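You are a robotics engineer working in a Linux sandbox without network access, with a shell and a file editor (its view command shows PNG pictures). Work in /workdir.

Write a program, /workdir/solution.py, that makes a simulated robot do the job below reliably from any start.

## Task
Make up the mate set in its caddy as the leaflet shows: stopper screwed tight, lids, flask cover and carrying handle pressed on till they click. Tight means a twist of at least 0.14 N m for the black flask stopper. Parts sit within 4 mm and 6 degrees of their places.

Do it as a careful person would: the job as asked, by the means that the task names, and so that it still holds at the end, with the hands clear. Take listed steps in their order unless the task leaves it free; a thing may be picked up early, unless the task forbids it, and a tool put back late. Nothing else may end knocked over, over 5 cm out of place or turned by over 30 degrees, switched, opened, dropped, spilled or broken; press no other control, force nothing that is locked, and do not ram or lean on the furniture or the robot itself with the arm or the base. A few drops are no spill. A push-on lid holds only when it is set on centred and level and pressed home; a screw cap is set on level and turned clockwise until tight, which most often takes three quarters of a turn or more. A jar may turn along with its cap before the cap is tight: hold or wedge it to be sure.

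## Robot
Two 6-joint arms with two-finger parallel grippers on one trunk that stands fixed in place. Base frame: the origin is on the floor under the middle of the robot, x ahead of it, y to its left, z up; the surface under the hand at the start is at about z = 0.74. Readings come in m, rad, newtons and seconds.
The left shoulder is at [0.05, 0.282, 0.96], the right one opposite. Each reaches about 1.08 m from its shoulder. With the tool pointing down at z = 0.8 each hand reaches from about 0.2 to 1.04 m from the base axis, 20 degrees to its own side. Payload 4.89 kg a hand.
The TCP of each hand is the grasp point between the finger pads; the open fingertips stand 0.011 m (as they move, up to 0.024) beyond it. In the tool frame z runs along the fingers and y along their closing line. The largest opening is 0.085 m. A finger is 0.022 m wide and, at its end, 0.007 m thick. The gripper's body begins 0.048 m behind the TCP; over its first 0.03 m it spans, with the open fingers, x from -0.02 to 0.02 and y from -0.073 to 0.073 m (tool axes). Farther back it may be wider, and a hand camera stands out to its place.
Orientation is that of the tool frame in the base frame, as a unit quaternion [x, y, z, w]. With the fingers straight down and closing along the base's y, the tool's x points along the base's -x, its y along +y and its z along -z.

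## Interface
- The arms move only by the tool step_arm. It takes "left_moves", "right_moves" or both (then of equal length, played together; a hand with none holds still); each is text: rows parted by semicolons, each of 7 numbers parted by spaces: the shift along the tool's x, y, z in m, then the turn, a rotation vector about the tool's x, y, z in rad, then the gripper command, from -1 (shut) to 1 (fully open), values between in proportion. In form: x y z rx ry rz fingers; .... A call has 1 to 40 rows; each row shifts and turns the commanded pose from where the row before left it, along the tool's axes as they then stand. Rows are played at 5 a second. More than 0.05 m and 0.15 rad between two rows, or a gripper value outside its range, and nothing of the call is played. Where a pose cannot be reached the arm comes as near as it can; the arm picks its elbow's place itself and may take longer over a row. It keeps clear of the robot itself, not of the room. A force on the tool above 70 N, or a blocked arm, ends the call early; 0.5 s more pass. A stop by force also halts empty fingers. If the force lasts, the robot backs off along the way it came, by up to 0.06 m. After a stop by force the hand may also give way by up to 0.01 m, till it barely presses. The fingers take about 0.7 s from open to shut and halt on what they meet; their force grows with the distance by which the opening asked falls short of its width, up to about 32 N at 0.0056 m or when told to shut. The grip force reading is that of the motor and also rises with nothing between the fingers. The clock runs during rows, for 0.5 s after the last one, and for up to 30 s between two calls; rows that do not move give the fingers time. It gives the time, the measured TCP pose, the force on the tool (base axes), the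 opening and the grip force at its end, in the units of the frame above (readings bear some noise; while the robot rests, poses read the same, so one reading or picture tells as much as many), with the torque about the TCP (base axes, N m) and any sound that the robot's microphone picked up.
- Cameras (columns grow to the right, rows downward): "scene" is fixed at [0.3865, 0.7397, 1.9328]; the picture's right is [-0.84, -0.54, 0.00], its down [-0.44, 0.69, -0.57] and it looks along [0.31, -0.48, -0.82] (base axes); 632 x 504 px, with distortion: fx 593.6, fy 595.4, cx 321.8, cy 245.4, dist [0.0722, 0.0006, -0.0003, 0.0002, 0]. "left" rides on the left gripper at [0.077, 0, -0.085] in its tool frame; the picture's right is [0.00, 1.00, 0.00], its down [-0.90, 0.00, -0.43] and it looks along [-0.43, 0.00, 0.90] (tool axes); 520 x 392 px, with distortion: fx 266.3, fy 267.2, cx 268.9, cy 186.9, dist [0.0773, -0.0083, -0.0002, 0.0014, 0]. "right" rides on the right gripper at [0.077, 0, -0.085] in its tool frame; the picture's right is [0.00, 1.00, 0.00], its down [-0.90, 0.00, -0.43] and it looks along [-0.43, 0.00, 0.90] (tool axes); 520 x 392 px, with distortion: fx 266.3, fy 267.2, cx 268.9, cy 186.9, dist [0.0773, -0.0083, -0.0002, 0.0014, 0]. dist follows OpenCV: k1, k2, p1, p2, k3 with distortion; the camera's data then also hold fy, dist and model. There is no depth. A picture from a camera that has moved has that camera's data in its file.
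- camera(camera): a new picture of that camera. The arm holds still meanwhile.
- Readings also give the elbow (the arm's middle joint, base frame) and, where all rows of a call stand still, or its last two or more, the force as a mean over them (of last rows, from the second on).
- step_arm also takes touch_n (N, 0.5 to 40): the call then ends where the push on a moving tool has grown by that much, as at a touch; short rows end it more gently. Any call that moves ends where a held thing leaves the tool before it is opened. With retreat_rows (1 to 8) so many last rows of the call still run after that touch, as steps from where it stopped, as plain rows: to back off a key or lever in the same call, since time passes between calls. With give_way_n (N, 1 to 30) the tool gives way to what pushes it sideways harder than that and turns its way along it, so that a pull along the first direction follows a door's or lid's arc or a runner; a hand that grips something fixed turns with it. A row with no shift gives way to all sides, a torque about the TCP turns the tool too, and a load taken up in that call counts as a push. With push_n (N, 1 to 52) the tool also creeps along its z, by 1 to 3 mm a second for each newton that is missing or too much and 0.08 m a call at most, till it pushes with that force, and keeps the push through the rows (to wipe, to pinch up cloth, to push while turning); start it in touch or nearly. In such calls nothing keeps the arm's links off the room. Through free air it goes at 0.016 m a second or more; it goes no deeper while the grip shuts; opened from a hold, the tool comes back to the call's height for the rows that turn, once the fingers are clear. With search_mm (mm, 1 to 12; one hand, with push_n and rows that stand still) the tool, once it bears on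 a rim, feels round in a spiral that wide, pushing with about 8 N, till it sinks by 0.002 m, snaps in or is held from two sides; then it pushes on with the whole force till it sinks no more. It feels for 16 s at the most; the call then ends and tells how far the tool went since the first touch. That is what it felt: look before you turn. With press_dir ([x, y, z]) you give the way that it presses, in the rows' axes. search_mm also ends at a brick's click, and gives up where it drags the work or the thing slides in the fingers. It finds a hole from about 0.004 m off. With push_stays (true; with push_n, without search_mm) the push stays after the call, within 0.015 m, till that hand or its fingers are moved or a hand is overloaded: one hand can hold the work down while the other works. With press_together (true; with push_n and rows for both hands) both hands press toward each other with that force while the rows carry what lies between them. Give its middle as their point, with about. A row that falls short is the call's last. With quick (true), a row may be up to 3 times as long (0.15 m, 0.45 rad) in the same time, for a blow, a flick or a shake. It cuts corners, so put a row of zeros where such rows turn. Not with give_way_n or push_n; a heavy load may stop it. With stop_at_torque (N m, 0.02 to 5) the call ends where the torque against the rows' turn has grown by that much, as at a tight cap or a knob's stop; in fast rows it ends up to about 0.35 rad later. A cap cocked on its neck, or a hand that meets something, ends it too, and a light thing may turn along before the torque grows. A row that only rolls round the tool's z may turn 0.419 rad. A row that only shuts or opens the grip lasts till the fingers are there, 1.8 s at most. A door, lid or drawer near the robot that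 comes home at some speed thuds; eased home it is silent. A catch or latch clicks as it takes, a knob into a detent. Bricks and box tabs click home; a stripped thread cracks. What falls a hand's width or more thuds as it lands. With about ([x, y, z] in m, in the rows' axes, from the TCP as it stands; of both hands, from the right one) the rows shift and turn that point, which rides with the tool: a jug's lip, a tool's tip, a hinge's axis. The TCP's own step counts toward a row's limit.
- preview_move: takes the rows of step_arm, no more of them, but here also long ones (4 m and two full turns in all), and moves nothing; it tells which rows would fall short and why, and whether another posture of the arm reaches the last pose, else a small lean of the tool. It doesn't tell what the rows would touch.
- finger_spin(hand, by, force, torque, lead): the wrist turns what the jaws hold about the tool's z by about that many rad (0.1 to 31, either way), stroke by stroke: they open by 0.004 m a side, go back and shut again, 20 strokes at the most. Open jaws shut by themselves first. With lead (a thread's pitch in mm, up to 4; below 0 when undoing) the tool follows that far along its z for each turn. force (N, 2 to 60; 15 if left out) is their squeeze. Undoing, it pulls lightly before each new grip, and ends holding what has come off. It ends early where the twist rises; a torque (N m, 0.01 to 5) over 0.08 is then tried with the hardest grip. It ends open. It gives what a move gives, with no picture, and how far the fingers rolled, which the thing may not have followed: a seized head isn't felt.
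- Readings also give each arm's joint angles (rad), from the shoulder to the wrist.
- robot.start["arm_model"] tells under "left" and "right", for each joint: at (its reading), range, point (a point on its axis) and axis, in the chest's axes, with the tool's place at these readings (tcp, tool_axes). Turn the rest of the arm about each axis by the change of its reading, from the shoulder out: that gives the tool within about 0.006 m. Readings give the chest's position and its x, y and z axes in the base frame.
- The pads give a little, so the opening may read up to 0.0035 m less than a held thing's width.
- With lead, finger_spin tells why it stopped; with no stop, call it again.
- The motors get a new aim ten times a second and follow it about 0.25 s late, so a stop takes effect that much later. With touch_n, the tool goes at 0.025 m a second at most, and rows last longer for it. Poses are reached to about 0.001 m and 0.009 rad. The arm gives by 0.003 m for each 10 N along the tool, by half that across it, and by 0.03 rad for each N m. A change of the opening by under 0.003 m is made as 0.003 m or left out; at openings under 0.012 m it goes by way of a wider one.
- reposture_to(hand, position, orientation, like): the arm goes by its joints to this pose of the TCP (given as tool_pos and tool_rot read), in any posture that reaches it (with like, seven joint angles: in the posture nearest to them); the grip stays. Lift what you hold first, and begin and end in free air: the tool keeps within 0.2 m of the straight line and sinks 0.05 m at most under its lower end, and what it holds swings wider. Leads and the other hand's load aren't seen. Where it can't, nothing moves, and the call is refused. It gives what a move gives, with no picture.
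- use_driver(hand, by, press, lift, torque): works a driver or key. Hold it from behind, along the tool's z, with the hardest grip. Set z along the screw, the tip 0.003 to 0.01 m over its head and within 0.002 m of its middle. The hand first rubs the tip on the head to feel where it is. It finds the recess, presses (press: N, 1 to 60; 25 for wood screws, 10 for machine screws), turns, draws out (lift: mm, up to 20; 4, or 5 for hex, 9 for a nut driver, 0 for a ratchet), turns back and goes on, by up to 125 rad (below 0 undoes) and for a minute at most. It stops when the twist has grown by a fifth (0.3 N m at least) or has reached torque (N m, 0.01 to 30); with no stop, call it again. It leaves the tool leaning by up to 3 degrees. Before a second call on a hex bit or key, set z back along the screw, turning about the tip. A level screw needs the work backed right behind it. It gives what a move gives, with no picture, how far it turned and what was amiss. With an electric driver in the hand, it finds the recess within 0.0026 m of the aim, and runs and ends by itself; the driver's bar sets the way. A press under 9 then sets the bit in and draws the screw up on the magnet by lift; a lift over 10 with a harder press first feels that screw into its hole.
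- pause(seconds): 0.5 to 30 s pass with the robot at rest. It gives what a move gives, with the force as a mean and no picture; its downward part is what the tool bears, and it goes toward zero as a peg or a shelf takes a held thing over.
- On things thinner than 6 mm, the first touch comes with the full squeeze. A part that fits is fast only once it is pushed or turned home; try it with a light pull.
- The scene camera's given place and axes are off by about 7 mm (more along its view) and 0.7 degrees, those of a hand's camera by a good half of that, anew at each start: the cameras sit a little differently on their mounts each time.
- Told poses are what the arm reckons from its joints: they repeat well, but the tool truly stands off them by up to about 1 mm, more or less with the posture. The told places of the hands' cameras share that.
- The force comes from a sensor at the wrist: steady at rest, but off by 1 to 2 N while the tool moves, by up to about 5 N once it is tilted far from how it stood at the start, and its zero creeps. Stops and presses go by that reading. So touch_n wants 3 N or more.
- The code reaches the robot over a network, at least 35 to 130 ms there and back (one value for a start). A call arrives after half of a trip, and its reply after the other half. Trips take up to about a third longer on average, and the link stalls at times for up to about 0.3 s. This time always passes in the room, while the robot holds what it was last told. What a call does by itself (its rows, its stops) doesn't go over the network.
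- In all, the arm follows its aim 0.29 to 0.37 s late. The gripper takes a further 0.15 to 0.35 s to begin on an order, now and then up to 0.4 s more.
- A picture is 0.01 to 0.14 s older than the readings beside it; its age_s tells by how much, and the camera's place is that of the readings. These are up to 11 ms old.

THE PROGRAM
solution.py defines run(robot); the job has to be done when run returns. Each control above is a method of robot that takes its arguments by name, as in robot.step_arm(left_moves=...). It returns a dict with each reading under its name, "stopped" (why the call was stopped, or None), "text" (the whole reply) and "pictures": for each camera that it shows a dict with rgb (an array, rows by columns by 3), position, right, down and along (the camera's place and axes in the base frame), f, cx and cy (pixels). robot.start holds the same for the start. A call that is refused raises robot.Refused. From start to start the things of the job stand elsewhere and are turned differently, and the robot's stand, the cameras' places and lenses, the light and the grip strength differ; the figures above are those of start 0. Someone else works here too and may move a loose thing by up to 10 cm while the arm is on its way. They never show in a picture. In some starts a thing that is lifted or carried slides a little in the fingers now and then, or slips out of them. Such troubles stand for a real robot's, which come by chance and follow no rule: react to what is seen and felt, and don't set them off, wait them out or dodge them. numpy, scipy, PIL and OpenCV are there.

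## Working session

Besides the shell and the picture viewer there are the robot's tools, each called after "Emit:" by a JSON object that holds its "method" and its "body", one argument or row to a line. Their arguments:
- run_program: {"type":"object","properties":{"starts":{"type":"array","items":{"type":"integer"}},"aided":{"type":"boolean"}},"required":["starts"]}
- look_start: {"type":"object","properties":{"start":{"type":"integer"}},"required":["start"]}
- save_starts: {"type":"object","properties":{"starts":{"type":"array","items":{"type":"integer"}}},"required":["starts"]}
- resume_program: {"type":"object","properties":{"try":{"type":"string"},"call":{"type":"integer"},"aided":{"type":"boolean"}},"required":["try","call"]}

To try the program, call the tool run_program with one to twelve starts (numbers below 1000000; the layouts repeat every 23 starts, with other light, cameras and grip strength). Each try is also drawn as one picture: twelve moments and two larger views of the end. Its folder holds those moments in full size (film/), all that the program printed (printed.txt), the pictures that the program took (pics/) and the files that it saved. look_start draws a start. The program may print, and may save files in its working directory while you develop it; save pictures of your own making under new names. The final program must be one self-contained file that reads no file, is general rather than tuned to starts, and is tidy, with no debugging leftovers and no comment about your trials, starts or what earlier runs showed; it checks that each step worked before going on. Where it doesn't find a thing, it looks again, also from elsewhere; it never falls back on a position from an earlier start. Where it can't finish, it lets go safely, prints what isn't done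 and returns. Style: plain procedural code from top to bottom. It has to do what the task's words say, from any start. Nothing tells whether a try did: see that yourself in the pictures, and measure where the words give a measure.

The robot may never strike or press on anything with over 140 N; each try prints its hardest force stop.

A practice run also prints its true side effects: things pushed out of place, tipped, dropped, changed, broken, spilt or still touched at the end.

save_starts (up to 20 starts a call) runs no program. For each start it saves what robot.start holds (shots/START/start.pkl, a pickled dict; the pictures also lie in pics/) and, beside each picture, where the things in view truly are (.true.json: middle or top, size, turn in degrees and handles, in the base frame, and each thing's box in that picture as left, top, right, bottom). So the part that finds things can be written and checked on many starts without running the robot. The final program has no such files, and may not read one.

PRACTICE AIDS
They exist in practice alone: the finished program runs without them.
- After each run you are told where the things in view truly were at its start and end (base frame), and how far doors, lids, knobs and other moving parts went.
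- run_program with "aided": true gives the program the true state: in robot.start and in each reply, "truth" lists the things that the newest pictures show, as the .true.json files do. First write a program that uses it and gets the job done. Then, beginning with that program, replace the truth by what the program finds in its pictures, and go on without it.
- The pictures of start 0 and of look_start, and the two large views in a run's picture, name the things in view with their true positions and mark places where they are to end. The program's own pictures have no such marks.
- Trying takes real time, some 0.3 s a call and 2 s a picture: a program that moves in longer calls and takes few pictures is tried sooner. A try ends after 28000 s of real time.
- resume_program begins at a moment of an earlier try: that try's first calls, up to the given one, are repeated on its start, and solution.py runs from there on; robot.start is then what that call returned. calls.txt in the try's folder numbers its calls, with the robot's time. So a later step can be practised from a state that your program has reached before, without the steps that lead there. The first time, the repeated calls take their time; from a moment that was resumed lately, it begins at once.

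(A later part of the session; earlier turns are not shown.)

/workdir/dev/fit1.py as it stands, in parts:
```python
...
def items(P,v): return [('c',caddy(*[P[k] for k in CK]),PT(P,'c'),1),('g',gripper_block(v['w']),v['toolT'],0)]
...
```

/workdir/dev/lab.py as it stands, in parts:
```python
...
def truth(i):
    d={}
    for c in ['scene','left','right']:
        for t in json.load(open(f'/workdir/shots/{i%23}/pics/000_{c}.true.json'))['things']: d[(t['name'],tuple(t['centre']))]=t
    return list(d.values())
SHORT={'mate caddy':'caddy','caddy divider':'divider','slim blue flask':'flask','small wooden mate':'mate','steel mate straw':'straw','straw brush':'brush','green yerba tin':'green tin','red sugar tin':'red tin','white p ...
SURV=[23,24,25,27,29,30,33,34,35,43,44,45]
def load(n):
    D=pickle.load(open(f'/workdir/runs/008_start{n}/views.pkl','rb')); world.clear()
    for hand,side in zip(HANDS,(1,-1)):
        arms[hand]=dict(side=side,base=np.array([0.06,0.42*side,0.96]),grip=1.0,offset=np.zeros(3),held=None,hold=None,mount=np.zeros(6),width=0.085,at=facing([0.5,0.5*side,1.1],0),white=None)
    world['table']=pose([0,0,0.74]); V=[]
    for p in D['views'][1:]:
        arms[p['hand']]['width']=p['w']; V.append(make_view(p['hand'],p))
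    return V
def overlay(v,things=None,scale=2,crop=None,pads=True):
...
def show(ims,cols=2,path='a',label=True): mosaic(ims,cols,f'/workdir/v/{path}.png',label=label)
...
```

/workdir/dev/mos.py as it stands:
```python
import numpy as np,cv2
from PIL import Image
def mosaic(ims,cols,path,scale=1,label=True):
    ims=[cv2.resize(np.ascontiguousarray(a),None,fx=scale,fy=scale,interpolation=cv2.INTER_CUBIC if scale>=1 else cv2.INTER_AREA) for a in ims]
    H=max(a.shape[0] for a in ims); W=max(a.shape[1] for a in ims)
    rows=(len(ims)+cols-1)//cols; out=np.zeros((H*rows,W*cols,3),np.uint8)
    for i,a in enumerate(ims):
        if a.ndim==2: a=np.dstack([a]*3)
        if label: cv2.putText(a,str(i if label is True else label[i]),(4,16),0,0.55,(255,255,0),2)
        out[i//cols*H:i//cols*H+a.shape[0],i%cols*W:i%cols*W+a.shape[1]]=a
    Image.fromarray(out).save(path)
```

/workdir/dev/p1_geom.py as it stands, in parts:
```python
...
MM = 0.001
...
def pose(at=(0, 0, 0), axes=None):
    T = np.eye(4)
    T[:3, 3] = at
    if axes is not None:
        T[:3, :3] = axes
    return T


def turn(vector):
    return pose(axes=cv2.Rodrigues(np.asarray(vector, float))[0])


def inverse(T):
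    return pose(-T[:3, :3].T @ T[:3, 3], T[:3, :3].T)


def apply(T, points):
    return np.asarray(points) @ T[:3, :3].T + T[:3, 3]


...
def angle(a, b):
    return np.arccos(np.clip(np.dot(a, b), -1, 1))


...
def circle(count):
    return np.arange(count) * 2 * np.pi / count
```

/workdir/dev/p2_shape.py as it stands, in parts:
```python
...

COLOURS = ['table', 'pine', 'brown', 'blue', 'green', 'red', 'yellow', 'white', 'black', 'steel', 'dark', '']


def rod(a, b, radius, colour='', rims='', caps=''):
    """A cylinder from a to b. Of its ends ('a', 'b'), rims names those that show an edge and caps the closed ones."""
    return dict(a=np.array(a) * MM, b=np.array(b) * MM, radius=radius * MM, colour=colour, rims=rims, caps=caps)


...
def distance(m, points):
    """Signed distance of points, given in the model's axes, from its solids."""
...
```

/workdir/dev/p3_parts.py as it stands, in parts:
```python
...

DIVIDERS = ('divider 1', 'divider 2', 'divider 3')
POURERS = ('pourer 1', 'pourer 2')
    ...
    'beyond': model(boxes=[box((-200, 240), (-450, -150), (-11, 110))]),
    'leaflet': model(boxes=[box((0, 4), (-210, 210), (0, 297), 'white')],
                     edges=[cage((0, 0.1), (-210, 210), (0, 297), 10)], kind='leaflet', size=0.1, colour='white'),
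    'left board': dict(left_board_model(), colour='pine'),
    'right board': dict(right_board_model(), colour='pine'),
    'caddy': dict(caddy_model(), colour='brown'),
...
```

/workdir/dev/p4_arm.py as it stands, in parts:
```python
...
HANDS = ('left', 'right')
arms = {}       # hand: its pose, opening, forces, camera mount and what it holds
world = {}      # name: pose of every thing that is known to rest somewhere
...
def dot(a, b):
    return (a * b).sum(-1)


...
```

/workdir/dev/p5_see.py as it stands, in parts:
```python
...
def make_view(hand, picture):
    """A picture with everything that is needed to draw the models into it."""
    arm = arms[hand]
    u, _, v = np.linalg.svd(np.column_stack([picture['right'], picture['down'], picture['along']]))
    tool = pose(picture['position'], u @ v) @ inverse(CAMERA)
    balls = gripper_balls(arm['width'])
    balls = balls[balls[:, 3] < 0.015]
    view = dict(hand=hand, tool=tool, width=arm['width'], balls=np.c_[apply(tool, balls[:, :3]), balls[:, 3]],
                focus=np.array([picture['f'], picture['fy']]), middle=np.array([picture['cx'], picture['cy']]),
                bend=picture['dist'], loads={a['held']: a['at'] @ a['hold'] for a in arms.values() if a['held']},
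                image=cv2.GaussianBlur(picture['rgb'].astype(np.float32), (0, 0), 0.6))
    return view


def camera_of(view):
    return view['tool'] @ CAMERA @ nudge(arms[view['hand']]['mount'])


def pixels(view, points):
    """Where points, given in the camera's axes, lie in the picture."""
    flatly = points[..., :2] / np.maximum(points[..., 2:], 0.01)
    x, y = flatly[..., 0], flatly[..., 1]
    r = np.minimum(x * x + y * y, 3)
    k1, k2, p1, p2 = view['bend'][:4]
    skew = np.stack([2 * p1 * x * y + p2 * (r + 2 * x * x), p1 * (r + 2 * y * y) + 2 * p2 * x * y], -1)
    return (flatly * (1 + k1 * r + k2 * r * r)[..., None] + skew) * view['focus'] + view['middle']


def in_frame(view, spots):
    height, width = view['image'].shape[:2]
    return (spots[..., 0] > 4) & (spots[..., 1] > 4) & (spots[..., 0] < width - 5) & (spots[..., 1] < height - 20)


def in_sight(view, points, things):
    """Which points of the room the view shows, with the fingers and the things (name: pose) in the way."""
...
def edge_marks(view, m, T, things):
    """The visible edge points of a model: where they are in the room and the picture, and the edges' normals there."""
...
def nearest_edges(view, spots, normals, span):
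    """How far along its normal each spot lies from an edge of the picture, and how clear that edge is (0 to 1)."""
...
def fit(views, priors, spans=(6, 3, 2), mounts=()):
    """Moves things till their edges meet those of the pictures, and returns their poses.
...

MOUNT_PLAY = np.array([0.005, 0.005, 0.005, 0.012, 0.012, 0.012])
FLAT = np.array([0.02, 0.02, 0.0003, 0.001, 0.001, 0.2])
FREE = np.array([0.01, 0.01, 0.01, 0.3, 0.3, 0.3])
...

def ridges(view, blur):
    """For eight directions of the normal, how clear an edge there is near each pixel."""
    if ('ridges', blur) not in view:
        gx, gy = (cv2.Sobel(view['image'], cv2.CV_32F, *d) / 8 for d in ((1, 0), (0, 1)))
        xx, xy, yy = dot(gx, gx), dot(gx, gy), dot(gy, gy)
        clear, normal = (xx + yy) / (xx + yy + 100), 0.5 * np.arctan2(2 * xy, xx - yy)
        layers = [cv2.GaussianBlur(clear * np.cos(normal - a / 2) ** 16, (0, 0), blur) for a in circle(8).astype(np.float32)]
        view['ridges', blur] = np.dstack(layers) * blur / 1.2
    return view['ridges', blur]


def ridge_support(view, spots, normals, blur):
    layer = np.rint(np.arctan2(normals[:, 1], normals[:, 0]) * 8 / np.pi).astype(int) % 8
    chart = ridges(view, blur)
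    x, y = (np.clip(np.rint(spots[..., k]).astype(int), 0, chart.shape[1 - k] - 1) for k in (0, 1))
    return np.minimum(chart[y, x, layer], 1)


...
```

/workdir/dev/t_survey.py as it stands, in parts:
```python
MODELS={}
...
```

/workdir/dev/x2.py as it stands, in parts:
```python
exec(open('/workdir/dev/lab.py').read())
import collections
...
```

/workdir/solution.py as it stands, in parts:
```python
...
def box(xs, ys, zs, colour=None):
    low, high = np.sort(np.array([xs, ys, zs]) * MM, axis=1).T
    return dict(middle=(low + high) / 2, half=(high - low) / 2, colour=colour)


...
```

```bash
cd /workdir/dev; python - <<'EOF'
s=open('p5_see.py').read()
s=s.replace('''    view = dict(hand=hand, tool=tool,''','''    view = dict(hand=hand, tool=tool,''').replace('''(0, 0), 0.6))
    return view
''','''(0, 0), 0.6))
    view['image'] *= 160 / table_colour(view)
    return view


def table_colour(view):
    """The colour in which the table top shows; it is the white balance of the picture."""
    points = table_grid(0.012)
    points = points[(points[:, 0] < 1.02) & (np.abs(points[:, 1] - 0.08) < 0.42)] + Z * world['table'][2, 3]
    samples = value_at(view['image'], pixels(view, apply(inverse(camera_of(view)), points[in_sight(view, points, {})])))
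    samples = samples[(np.abs(samples / (samples[:, 1:2] + 1) - [1, 1, 0.95]) < 0.11).all(1) & (samples[:, 1] > 60)]
    if len(samples) > 40:
        arms[view['hand']]['white'] = np.median(samples, axis=0)
    return arms[view['hand']]['white']


def table_grid(step):
    return np.stack(np.meshgrid(np.arange(0.61, 1.25, step), np.arange(-0.62, 0.8, step), 0), -1).reshape(-1, 3)
''').replace('sum_at','value_at')
s=s.replace('''

def ridges(view, blur):''','''

def shades(view):
    """For each pixel, how well it suits each of the colours (0 to 1)."""
    if 'shades' not in view:
        r, g, b = np.moveaxis(np.log((view['image'] + 1) / 160), 2, 0)
        features = np.log(view['image'].mean(2) / 160 + 0.01), r - g, b - g
        odds = []
        for shade in PALETTE:
            off = sum(((value - mean) / play) ** 2 for value, mean, play in zip(features, shade[:3], shade[3:]))
            odds.append((1 + off / 4) ** -4 / float(np.sqrt(np.prod(shade[3:]))))
        share = dict(zip(COLOURS, odds / (sum(odds) + 0.002)))
        share['steel'], share['white'] = share['steel'] + share['white'], share['white'] + share['steel'] / 3
        share['dark'], share['brown'] = share['dark'] + share['brown'] + share['black'], share['brown'] + share['dark']
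        view['shades'] = np.dstack(list(share.values())).astype(np.float32)
        local = apply(inverse(camera_of(view)), view['balls'][:, :3])
        for spot, size in zip(pixels(view, local), view['balls'][:, 3] / np.maximum(local[:, 2], 0.01) * view['focus'][0]):
            fingers = cv2.circle(np.ones(r.shape, np.uint8), np.rint(spot).astype(int).tolist(), int(size * 1.2 + 6), 0, -1)
            view['shades'][fingers == 0] = 0
    return view['shades']


def ridges(view, blur):''')
s=s.replace('''MOUNT_PLAY =''','''PALETTE = [   # as in COLOURS: log brightness, log red / green and log blue / green against the table, and their play
    (-0.05, 0.0, 0.0, 0.25, 0.022, 0.025), (-0.1, 0.23, -0.3, 0.25, 0.04, 0.045), (-0.8, 0.44, -0.33, 0.38, 0.08, 0.14),
    (-0.85, -0.2, 0.29, 0.3, 0.1, 0.1), (-0.6, -0.26, -0.52, 0.4, 0.1, 0.17), (-0.5, 0.95, -0.08, 0.5, 0.2, 0.14),
    (-0.3, 0.29, -1.15, 0.2, 0.06, 0.35), (0.33, 0.05, 0.02, 0.15, 0.04, 0.04), (-1.0, 0.08, 0.0, 0.38, 0.05, 0.05),
    (-0.25, 0.14, -0.12, 0.3, 0.06, 0.09), (-1.4, 0.3, -0.12, 0.3, 0.09, 0.07)]
MOUNT_PLAY =''')
s=s.replace("""        for spot, size in zip(pixels(view, local), view['balls'][:, 3] / np.maximum(local[:, 2], 0.01) * view['focus'][0]):
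            fingers = cv2.circle(np.ones(r.shape, np.uint8), np.rint(spot).astype(int).tolist(), int(size * 1.2 + 6), 0, -1)
            view['shades'][fingers == 0] = 0
""","""        sizes = view['balls'][:, 3] / np.maximum(local[:, 2], 0.01) * view['focus'][0]
        fingers = np.zeros(r.shape, np.uint8)
        for spot, size in zip(np.rint(pixels(view, local)).astype(int).tolist(), sizes):
            cv2.circle(fingers, spot, int(size * 1.1 + 4), 1, -1)
        view['shades'][fingers > 0] = 0
""")
open('p5_see.py','w').write(s)
s=open('p2_shape.py').read()
s=s.replace("'steel', 'dark', '']","'steel', 'dark']").replace("colour=''","colour='table'").replace("Z, '')]","Z, 'table')]")
open('p2_shape.py','w').write(s)
s=open('lab.py').read().replace("white=None","white=np.full(3,160.)"); open('lab.py','w').write(s)
EOF
cat > p6_find.py <<'EOF'


# ---------------------------------------------------------------- finding things

def skin_marks(view, m, T, things):
    """The visible skin points of a model in the room, their colours, and how squarely the camera sees them."""
    points = apply(T, m['skin'])
    rays = camera_of(view)[:3, 3] - points
    square = dot(m['normals'] @ T[:3, :3].T, rays) / np.linalg.norm(rays, axis=1) - 0.15
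    front = np.flatnonzero(square > 0)
    front = front[in_sight(view, points[front], things)]
    return points[front], m['colours'][front], square[front]


def suits(view, points, colours):
    chart, spots = shades(view), np.rint(pixels(view, apply(inverse(camera_of(view)), points))).astype(int)
    match = chart[np.clip(spots[..., 1], 0, chart.shape[0] - 1), np.clip(spots[..., 0], 0, chart.shape[1] - 1), colours]
    return np.where(colours == COLOURS.index('steel'), 0.3 + 0.5 * match, match)


def judge(views, name, T):
    """How well the pictures bear out a thing at that pose.

    Gives the number of its edge points in sight, the share of them that lie on an edge, the share of its skin that
    has the right colour, and the evidence of both together.
    """
    m, edges, matches, weights = MODELS[name], [], [], []
    for view in views:
        things = {**world, **view['loads'], name: T}
        offsets, clear = nearest_edges(view, *edge_marks(view, m, T, things)[1:], 2)
        edges.append(clear * np.exp(-0.5 * (offsets / 0.9) ** 2))
        points, colours, square = skin_marks(view, m, T, things)
        matches.append(suits(view, points, colours))
        weights.append(square)
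    edges, matches, weights = map(np.concatenate, (edges, matches, weights))
    return dict(count=len(edges), edges=edges.sum() / (len(edges) + 1), colour=(matches @ weights + 1) / (weights.sum() + 2),
                evidence=(edges - 0.35).sum() + 1.5 * (matches - 0.5) @ weights)


def ground(points):
    """The height of the table or of the board on it under each point."""
    heights = np.full(points.shape[:-1], world['table'][2, 3])
    for name in ('left board', 'right board'):
        if name in world:
            local = apply(inverse(world[name]), points)
            heights[(np.abs(local[..., :2]) < MODELS[name]['halves'][0, :2]).all(-1)] = world[name][2, 3]
    return heights


def settle(m, R, point, places):
    """Poses of a model, turned by R, that rest on the ground with that point of the model over each of the places."""
    hull = (m['hull'] - point) @ R[:3, :3].T
    feet = hull[hull[:, 2] < hull[:, 2].min() + 0.012]
    feet = np.vstack([feet[::len(feet) // 40 + 1], feet[feet[:, 2].argmin()]])
    poses = np.tile(R, (len(places), 1, 1))
    poses[:, :3, 3] = places - R[:3, :3] @ point
    poses[:, 2, 3] += (ground(places[:, None] + feet) - places[:, None, 2] - feet[:, 2]).max(1)
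    return poses


def attitudes(m):
    """The ways in which a thing of this kind may stand or lie."""
    def around(count, tilt, span=2 * np.pi):
        return [turn(Z * (a - np.pi) * span / 2 / np.pi) @ turn(tilt) for a in circle(count)]

    if m['kind'] == 'board':
        return around(18, Z * 0, np.pi / 2)
    if m['kind'] == 'leaflet':
        return around(12, Y * 0.52, np.pi / 3)
    if m['kind'] == 'caddy':
        return around(48, Z * 0)
    if m['kind'] == 'plate':
        return around(8, Y * np.pi / 2, np.pi / 2) + around(12, Z * 0, np.pi)
    if m['kind'] == 'arch':
        return around(60, X * np.pi / 2)
    lying = around(int(np.clip(m['reach'] / 0.0025, 12, 36)), Y * np.pi / 2)
    if m['size'] < 0.01:
        return lying
    return [np.eye(4), turn(X * np.pi)] + around(5, Y * 0.33) + (around(8, Y * 1.05) if m['reach'] < 0.04 else []) + lying


def likely_places(name, views, count):
    """Places on the table at which several views show a patch of the thing's colour."""
    m, places = MODELS[name], table_grid(0.006)
    places[:, 2] = ground(places) + min(m['size'], 0.025 if m['kind'] != 'leaflet' else 0.1)
    votes, voters = np.zeros((2, len(places)))
    for view in views:
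        camera = camera_of(view)
        size = m['size'] * view['focus'][0] / (camera[2, 3] - world['table'][2, 3])
        chart = shades(view)[..., COLOURS.index(m['colour'])]
        inner, outer = (cv2.blur(chart, (int(size * k) | 1,) * 2) for k in (1.4, 4))
        spots = pixels(view, apply(inverse(camera), places))
        seen = in_frame(view, spots) & (value_at(shades(view)[..., 0], spots) > 0)
        votes += seen * value_at(inner - 0.8 * outer, spots)
        voters += seen
    votes /= voters + 1
    for known, T in world.items():
        if known != name and MODELS[known].get('kind') != 'board' and known != 'table':
            which = np.flatnonzero(votes > 0.02)
            votes[which[distance(MODELS[known], apply(inverse(T), places[which])) < 0.004]] = 0
    found = []
    while len(found) < count and votes.max() > 0.03:
        found.append(places[votes.argmax()])
        votes[np.linalg.norm(places - found[-1], axis=1) < max(0.045, 1.5 * m['size'])] = 0
    return found


def best_views(views, point, count):
    """The views that show that point, the nearest first."""
    showing = [view for view in views if in_sight(view, point[None] + Z * 0.02, {})[0]]
    return sorted(showing, key=lambda view: np.linalg.norm(camera_of(view)[:3, 3] - point))[:count]


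def rough_poses(name, views, place):
    """Tries the thing in every attitude round a place; returns the best pose for each attitude, the best first."""
    m = MODELS[name]
    patch = m['skin'][m['colours'] == COLOURS.index(m['colour'])]
    anchor = patch.mean(0)
    span = np.clip(0.65 * np.linalg.norm(patch - anchor, axis=1).max(), 0.018, 0.1 if m['size'] < 0.1 else 0.06)
    ticks = np.linspace(-span, span, 2 * int(np.clip(span / 0.0045, 4, 10)) + 1)
    places = place + np.stack(np.meshgrid(ticks, ticks, 0), -1).reshape(-1, 3)
    trials = []
    for R in attitudes(m):
        poses = settle(m, R, anchor, places)
        if m['kind'] == 'board':
            poses[:, 2, 3] = world['table'][2, 3] + 0.011
        T, scores = poses[len(poses) // 2], np.zeros(len(poses))
        shifts = poses[:, None, :3, 3] - T[:3, 3]
        for view in views:
            points, _, normals = edge_marks(view, m, T, {name: T})
            skip = len(points) // 50 + 1
            spots = pixels(view, apply(inverse(camera_of(view)), points[::skip] + shifts))
            scores += (ridge_support(view, spots, normals[::skip], 2 if span < 0.05 else 3) - 0.25).sum(1) * skip
            points, colours, square = skin_marks(view, m, T, {name: T})
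            skip = len(points) // 40 + 1
            scores += (suits(view, points[::skip] + shifts, colours[::skip]) - 0.5) @ square[::skip] * skip
        trials.append((scores.max(), poses[scores.argmax()]))
    return [T for _, T in sorted(trials, key=lambda trial: -trial[0])]


def refine(name, views, T, spans=(5, 3, 2, 2)):
    """The pose near T that suits the views best."""
    play = FLAT if MODELS[name]['kind'] in ('board', 'caddy') else FREE
    return fit(views, {name: (T, np.eye(4), play)}, spans)[name]


def convincing(verdict):
    return verdict['count'] > 12 and verdict['edges'] > 0.4 and verdict['colour'] > 0.45


def overlaps(name, T):
    """Whether the thing would reach deep into another one there."""
    points = apply(T, MODELS[name]['skin'])
    return any((distance(MODELS[known], apply(inverse(U), points)) < 0.002).mean() > 0.25
               for known, U in world.items() if known != name and MODELS[known].get('kind') not in (None, 'board'))


def search(name, views, guesses=()):
    """Looks for a thing in the views, first at the guesses and then everywhere. Notes its pose if it is found."""
    m, found = MODELS[name], []

    def consider(poses, near, spans):
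        for T in poses:
            T = refine(name, near, T, spans)
            verdict = judge(near, name, T)
            if convincing(verdict) and not overlaps(name, T):
                found.append((verdict['evidence'] / len(near), verdict['edges'], T))
        return any(edges > 0.65 for _, edges, _ in found)

    for guess in guesses:
        near = best_views(views, apply(guess, m['centre']), 4)
        if near:
            consider([guess], near, (5, 3, 2, 2))
    for place in [] if found else likely_places(name, views, 5):
        near = best_views(views, place, 4)
        if near and consider(rough_poses(name, near, place)[:4], near, (9, 6, 3, 2) if m['reach'] > 0.1 else (5, 3, 2, 2)):
            break
    if found:
        world[name] = max(found, key=lambda entry: entry[0])[2]
    return bool(found)
EOF
cat > x3.py <<'EOF'
exec(open('/workdir/dev/lab.py').read())
R=pickle.load(open('x1.pkl','rb')); out={}
HOME={'divider 1':('left board',10,-75),'divider 2':('left board',55,-75),'divider 3':('left board',100,-75),'straw':('left board',110,20),'brush':('left board',110,80),'handle':('right board',0,-100)}
def report(n,name,V,t):
    if name not in world: return name+' MISSING'
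    T=world[name]; c=apply(T,MODELS[name]['centre']); j=judge(best_views(V,c,4),name,T)
    tr=[x for x in truth(n) if SHORT[x['name']]==name.rstrip(' 123')]; s='%s %.2f/%.2f'%(name[:7]+name[-1]*(name[-1] in '123'),j['edges'],j['colour'])
    if tr:
        x=min(tr,key=lambda x:np.linalg.norm(x['centre']-c)); e=np.linalg.norm(x['centre']-c)*1000; a=np.degrees(angle(T[:3,2],Z))-x['tilt']
        if e>2.5 or abs(a)>5: s+=' !e%.0f a%.0f'%(e,a)
    return s+(' %.0fs'%t if t>2.5 else '')
for n in [int(a) for a in sys.argv[1:]] or SURV:
    V=load(n); t00=time.time(); L=[]
    for h in HANDS: arms[h]['mount']=R[n][1][h]
    for name in ['left board','right board','leaflet','caddy','handle',*DIVIDERS,'straw','brush','flask','mate','green tin','red tin','green lid','red lid','stopper','cover',*POURERS]:
        t0=time.time(); g=[]
        if name in HOME and HOME[name][0] in world: g=[world[HOME[name][0]]@pose([HOME[name][1]*MM,HOME[name][2]*MM,0])]
        search(name,V,g); L.append(report(n,name,V,time.time()-t0))
        if name=='right board' and name in world: world['beyond']=world[name]
    print(n,'%.0fs'%(time.time()-t00),'; '.join(L)); out[n]=(dict(world),R[n][1])
    pickle.dump(out[n],open(f'/tmp/w{n}.pkl','wb'))
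show([overlay(V[i],scale=1.5) for i in (0,3,7,8)])
EOF
export OMP_NUM_THREADS=1 OPENBLAS_NUM_THREADS=1; python x3.py 34
```

```text
34 31s left bo 0.63/0.71 6s; right b 0.68/0.76; leaflet 0.94/0.69; caddy 0.73/0.95; handle 0.64/0.69; divider1 0.74/0.90; divider2 0.72/0.94; divider3 0.77/0.94; straw 0.55/0.50 !e774 a81 4s; brush 0.82/0.76 !e3 a0; flask 0.68/0.93 !e3 a1; mate 0.80/0.81 3s; green t 0.61/0.96 !e4 a-1; red tin 0.64/0.63; green l 0.63/0.96; red lid 0.63/0.97; stopper 0.86/0.92 !e2 a7; cover 0.56/0.66 !e653 a40; pourer 1 0.82/0.93; pourer 2 0.74/0.85
```

View /workdir/v/a.png

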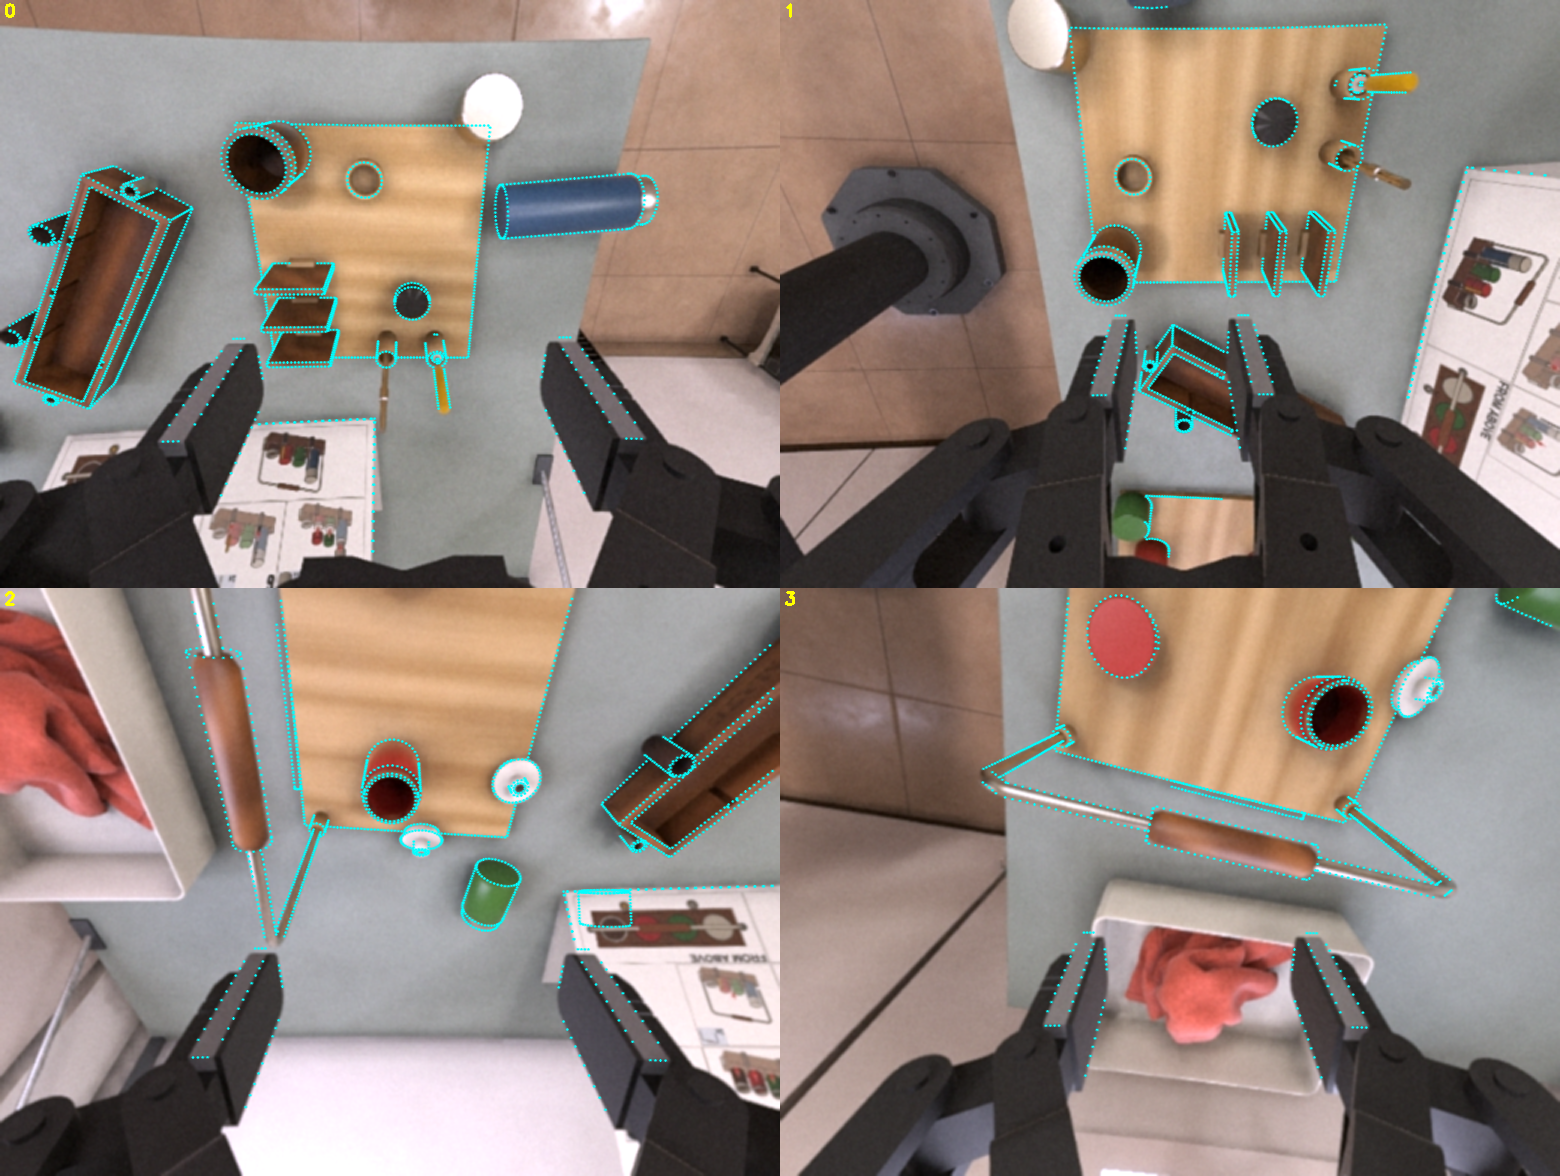

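```bash
cd /workdir/dev; python - <<'EOF'
s=open('p6_find.py').read()
s=s.replace("0.3 + 0.5 * match","0.45 + 0.4 * match")
s=s.replace("places[which])) < 0.004]] = 0","places[which])) < 0.01]] = 0")
a=s.index("def overlaps"); b=s.index("def search")
s=s[:a]+'''def plausible(name, T):
    """Whether a thing could rest there: on something, and not deep in anything."""
    m = MODELS[name]
    points = apply(T, m['hull'])
    lowest = (points[:, 2] - ground(points)).min()
    if m['kind'] == 'board':
        return True
    gaps = [distance(MODELS[known], apply(inverse(U), points)) for known, U in world.items()
            if known not in (name, 'table', 'beyond')]
    return (lowest > -0.006 and min([lowest] + [gap.min() for gap in gaps]) < 0.006
            and not any((gap < -0.002).mean() > 0.4 or (m['size'] > 0.01 and np.median(gap) < 0.001) for gap in gaps))


'''+s[b:]
s=s.replace("not overlaps(name, T)","plausible(name, T)")
open('p6_find.py','w').write(s)
s=open('p3_parts.py').read()
s=s.replace("box((0, 4), (-210","box((0, 40), (-210"); open('p3_parts.py','w').write(s)
s=open('x3.py').read().replace("'stopper','cover',*POURERS","'stopper',*POURERS,'cover'"); open('x3.py','w').write(s)
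EOF
export OMP_NUM_THREADS=1 OPENBLAS_NUM_THREADS=1; python -m cProfile -s tottime x3.py 34 | head -24 | cut -c1-600
```

```text
34 25s left bo 0.63/0.71 6s; right b 0.68/0.76; leaflet 0.93/0.69; caddy 0.73/0.95; handle 0.64/0.74; divider1 0.74/0.90; divider2 0.72/0.94; divider3 0.77/0.94; straw 0.73/0.53; brush 0.82/0.77 !e3 a0; flask 0.68/0.94 !e3 a1; mate 0.80/0.83; green t 0.61/0.97 !e4 a-1; red tin 0.64/0.65; green l 0.63/0.96; red lid 0.63/0.97; stopper 0.86/0.92 !e2 a7; pourer 1 0.82/0.93; pourer 2 0.74/0.85; cover 0.46/0.78 !e538 a75
         6638422 function calls (6622880 primitive calls) in 27.452 seconds

   Ordered by: internal time

   ncalls  tottime  percall  cumtime  percall filename:lineno(function)
    34092    3.660    0.000    4.074    0.000 p5_see.py:39(pixels)
     3688    2.184    0.001    2.851    0.001 p5_see.py:206(ridges)
   229913    1.957    0.000    1.957    0.000 {method 'reduce' of 'numpy.ufunc' objects}
   151064    1.688    0.000    1.712    0.000 p1_geom.py:41(apply)
    63579    1.415    0.000    2.222    0.000 p5_see.py:65(passes)
    15803    1.194    0.000    2.127    0.000 p2_shape.py:99(hidden)
       31    1.056    0.034    1.056    0.034 {method 'encode' of 'ImagingEncoder' objects}
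     3688    0.949    0.000    4.074    0.001 p5_see.py:217(ridge_support)
       41    0.880    0.021   15.948    0.389 p6_find.py:114(rough_poses)
     4368    0.813    0.000    2.721    0.001 p6_find.py:15(suits)
    12076    0.686    0.000    7.500    0.001 p5_see.py:54(in_sight)
    83833    0.647    0.000    0.723    0.000 _methods.py:98(_clip)
     3112    0.608    0.000    1.234    0.000 p5_see.py:94(nearest_edges)
    37400    0.421    0.000    0.421    0.000 {Rodrigues}
     6884    0.393    0.000    8.312    0.001 p5_see.py:79(edge_marks)
     8310    0.387    0.000    0.387    0.000 {remap}
   154549    0.379    0.000    0.526    0.000 _twodim_base_impl.py:176(eye)
      336    0.368    0.001    0.368    0.001 {blur}
```

```bash
cd /workdir/dev; cat > x4.py <<'EOF'
exec(open('/workdir/dev/lab.py').read())
n=int(sys.argv[1]); name=sys.argv[2]; V=load(n); W,Mo=pickle.load(open(f'/tmp/w{n}.pkl','rb')); world.update(W); world.pop(name,0)
for h in HANDS: arms[h]['mount']=Mo[h]
print([x['centre'] for x in truth(n) if SHORT[x['name']]==name.rstrip(' 123')])
for p in likely_places(name,V,6):
    near=best_views(V,p,4); print(p*1000,len(near))
    for T in rough_poses(name,near,p)[:3]:
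        T=refine(name,near,T); j=judge(near,name,T); print('    ',apply(T,MODELS[name]['centre'])*1000,'%.0f'%np.degrees(angle(T[:3,2],Z)),{k:round(float(v),2) for k,v in j.items()},plausible(name,T))
c=COLOURS.index(MODELS[name]['colour'])
show([cv2.resize((shades(V[i])[...,c]*255).astype(np.uint8),None,fx=.7,fy=.7) for i in (0,2,3,5,6,7)],3)
EOF
python x4.py 34 cover
```

```text
[[0.667, 0.471, 0.766]]
[658. 490. 760.] 4
     [667.  472.5 761. ] 17 {'count': 267.0, 'edges': 0.55, 'colour': 0.76, 'evidence': 88.02} False
     [667.  471.9 767.2] 169 {'count': 445.0, 'edges': 0.55, 'colour': 0.56, 'evidence': 89.65} True
     [662.5 477.3 768.2] 8 {'count': 249.0, 'edges': 0.48, 'colour': 0.77, 'evidence': 69.5} True
[1156.  628.  760.] 2
     [1182.   627.4  769.1] 89 {'count': 214.0, 'edges': 0.53, 'colour': 0.8, 'evidence': 48.49} True
     [1158.5  615.8  766.1] 80 {'count': 220.0, 'edges': 0.49, 'colour': 0.79, 'evidence': 40.05} True
     [1155.4  632.4  773.8] 60 {'count': 101.0, 'edges': 0.35, 'colour': 0.81, 'evidence': 10.5} True
[1210.  340.  760.] 2
     [1234.   328.1  768. ] 90 {'count': 0.0, 'edges': 0.0, 'colour': 0.5, 'evidence': 0.0} True
     [1233.9  328.8  768. ] 90 {'count': 22.0, 'edges': 0.2, 'colour': 0.5, 'evidence': -3.05} True
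     [1235.5  321.5  768. ] 19 {'count': 0.0, 'edges': 0.0, 'colour': 0.5, 'evidence': 0.0} True
[802. 622. 760.] 4
     [774.2 600.6 765.7] 88 {'count': 138.0, 'edges': 0.31, 'colour': 0.56, 'evidence': -2.86} False
     [801.5 627.8 766.7] 61 {'count': 270.0, 'edges': 0.4, 'colour': 0.79, 'evidence': 34.86} False
     [806. 639. 762.] 89 {'count': 323.0, 'edges': 0.3, 'colour': 0.79, 'evidence': 6.0} False
[1108.  628.  760.] 3
     [1079.2  636.3  772. ] 50 {'count': 285.0, 'edges': 0.39, 'colour': 0.73, 'evidence': 24.77} True
     [1080.1  637.4  763.7] 86 {'count': 350.0, 'edges': 0.33, 'colour': 0.75, 'evidence': 7.91} True
     [1089.   640.8  766.3] 85 {'count': 234.0, 'edges': 0.23, 'colour': 0.76, 'evidence': -4.23} True
[1216.  -50.  760.] 4
     [1199.3  -52.9  769.6] 61 {'count': 150.0, 'edges': 0.54, 'colour': 0.76, 'evidence': 38.6} True
     [1209.2  -40.6  764.7] 28 {'count': 85.0, 'edges': 0.39, 'colour': 0.74, 'evidence': 15.86} True
     [1199.3  -40.8  772.9] 47 {'count': 85.0, 'edges': 0.26, 'colour': 0.76, 'evidence': 0.81} True
```

```bash
cd /workdir/dev; cat > x5.py <<'EOF'
exec(open('/workdir/dev/lab.py').read())
O=pickle.load(open('../runs/006_start16/views.pkl','rb'))
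ims=[cv2.resize(O[17]['rgb'][20:240,150:390],None,fx=1.33,fy=1.36,interpolation=cv2.INTER_CUBIC)]
R=pickle.load(open('x1.pkl','rb'))
for n in (34,25,27):
    V=load(n)
    for h in HANDS: arms[h]['mount']=R[n][1][h]
    c=np.array([x['centre'] for x in truth(n) if 'cover' in x['name']][0])
    for v in best_views(V,c,4)[:4 if n!=27 else 3]:
        u=pixels(v,apply(inverse(camera_of(v)),c)); ims.append(cv2.resize(cv2.getRectSubPix(np.clip(v['image'],0,255).astype(np.uint8),(80,75),tuple(map(float,u))),None,fx=4,fy=4,interpolation=cv2.INTER_CUBIC))
show(ims,4)
EOF
python x5.py
```

```text
(no output)
```

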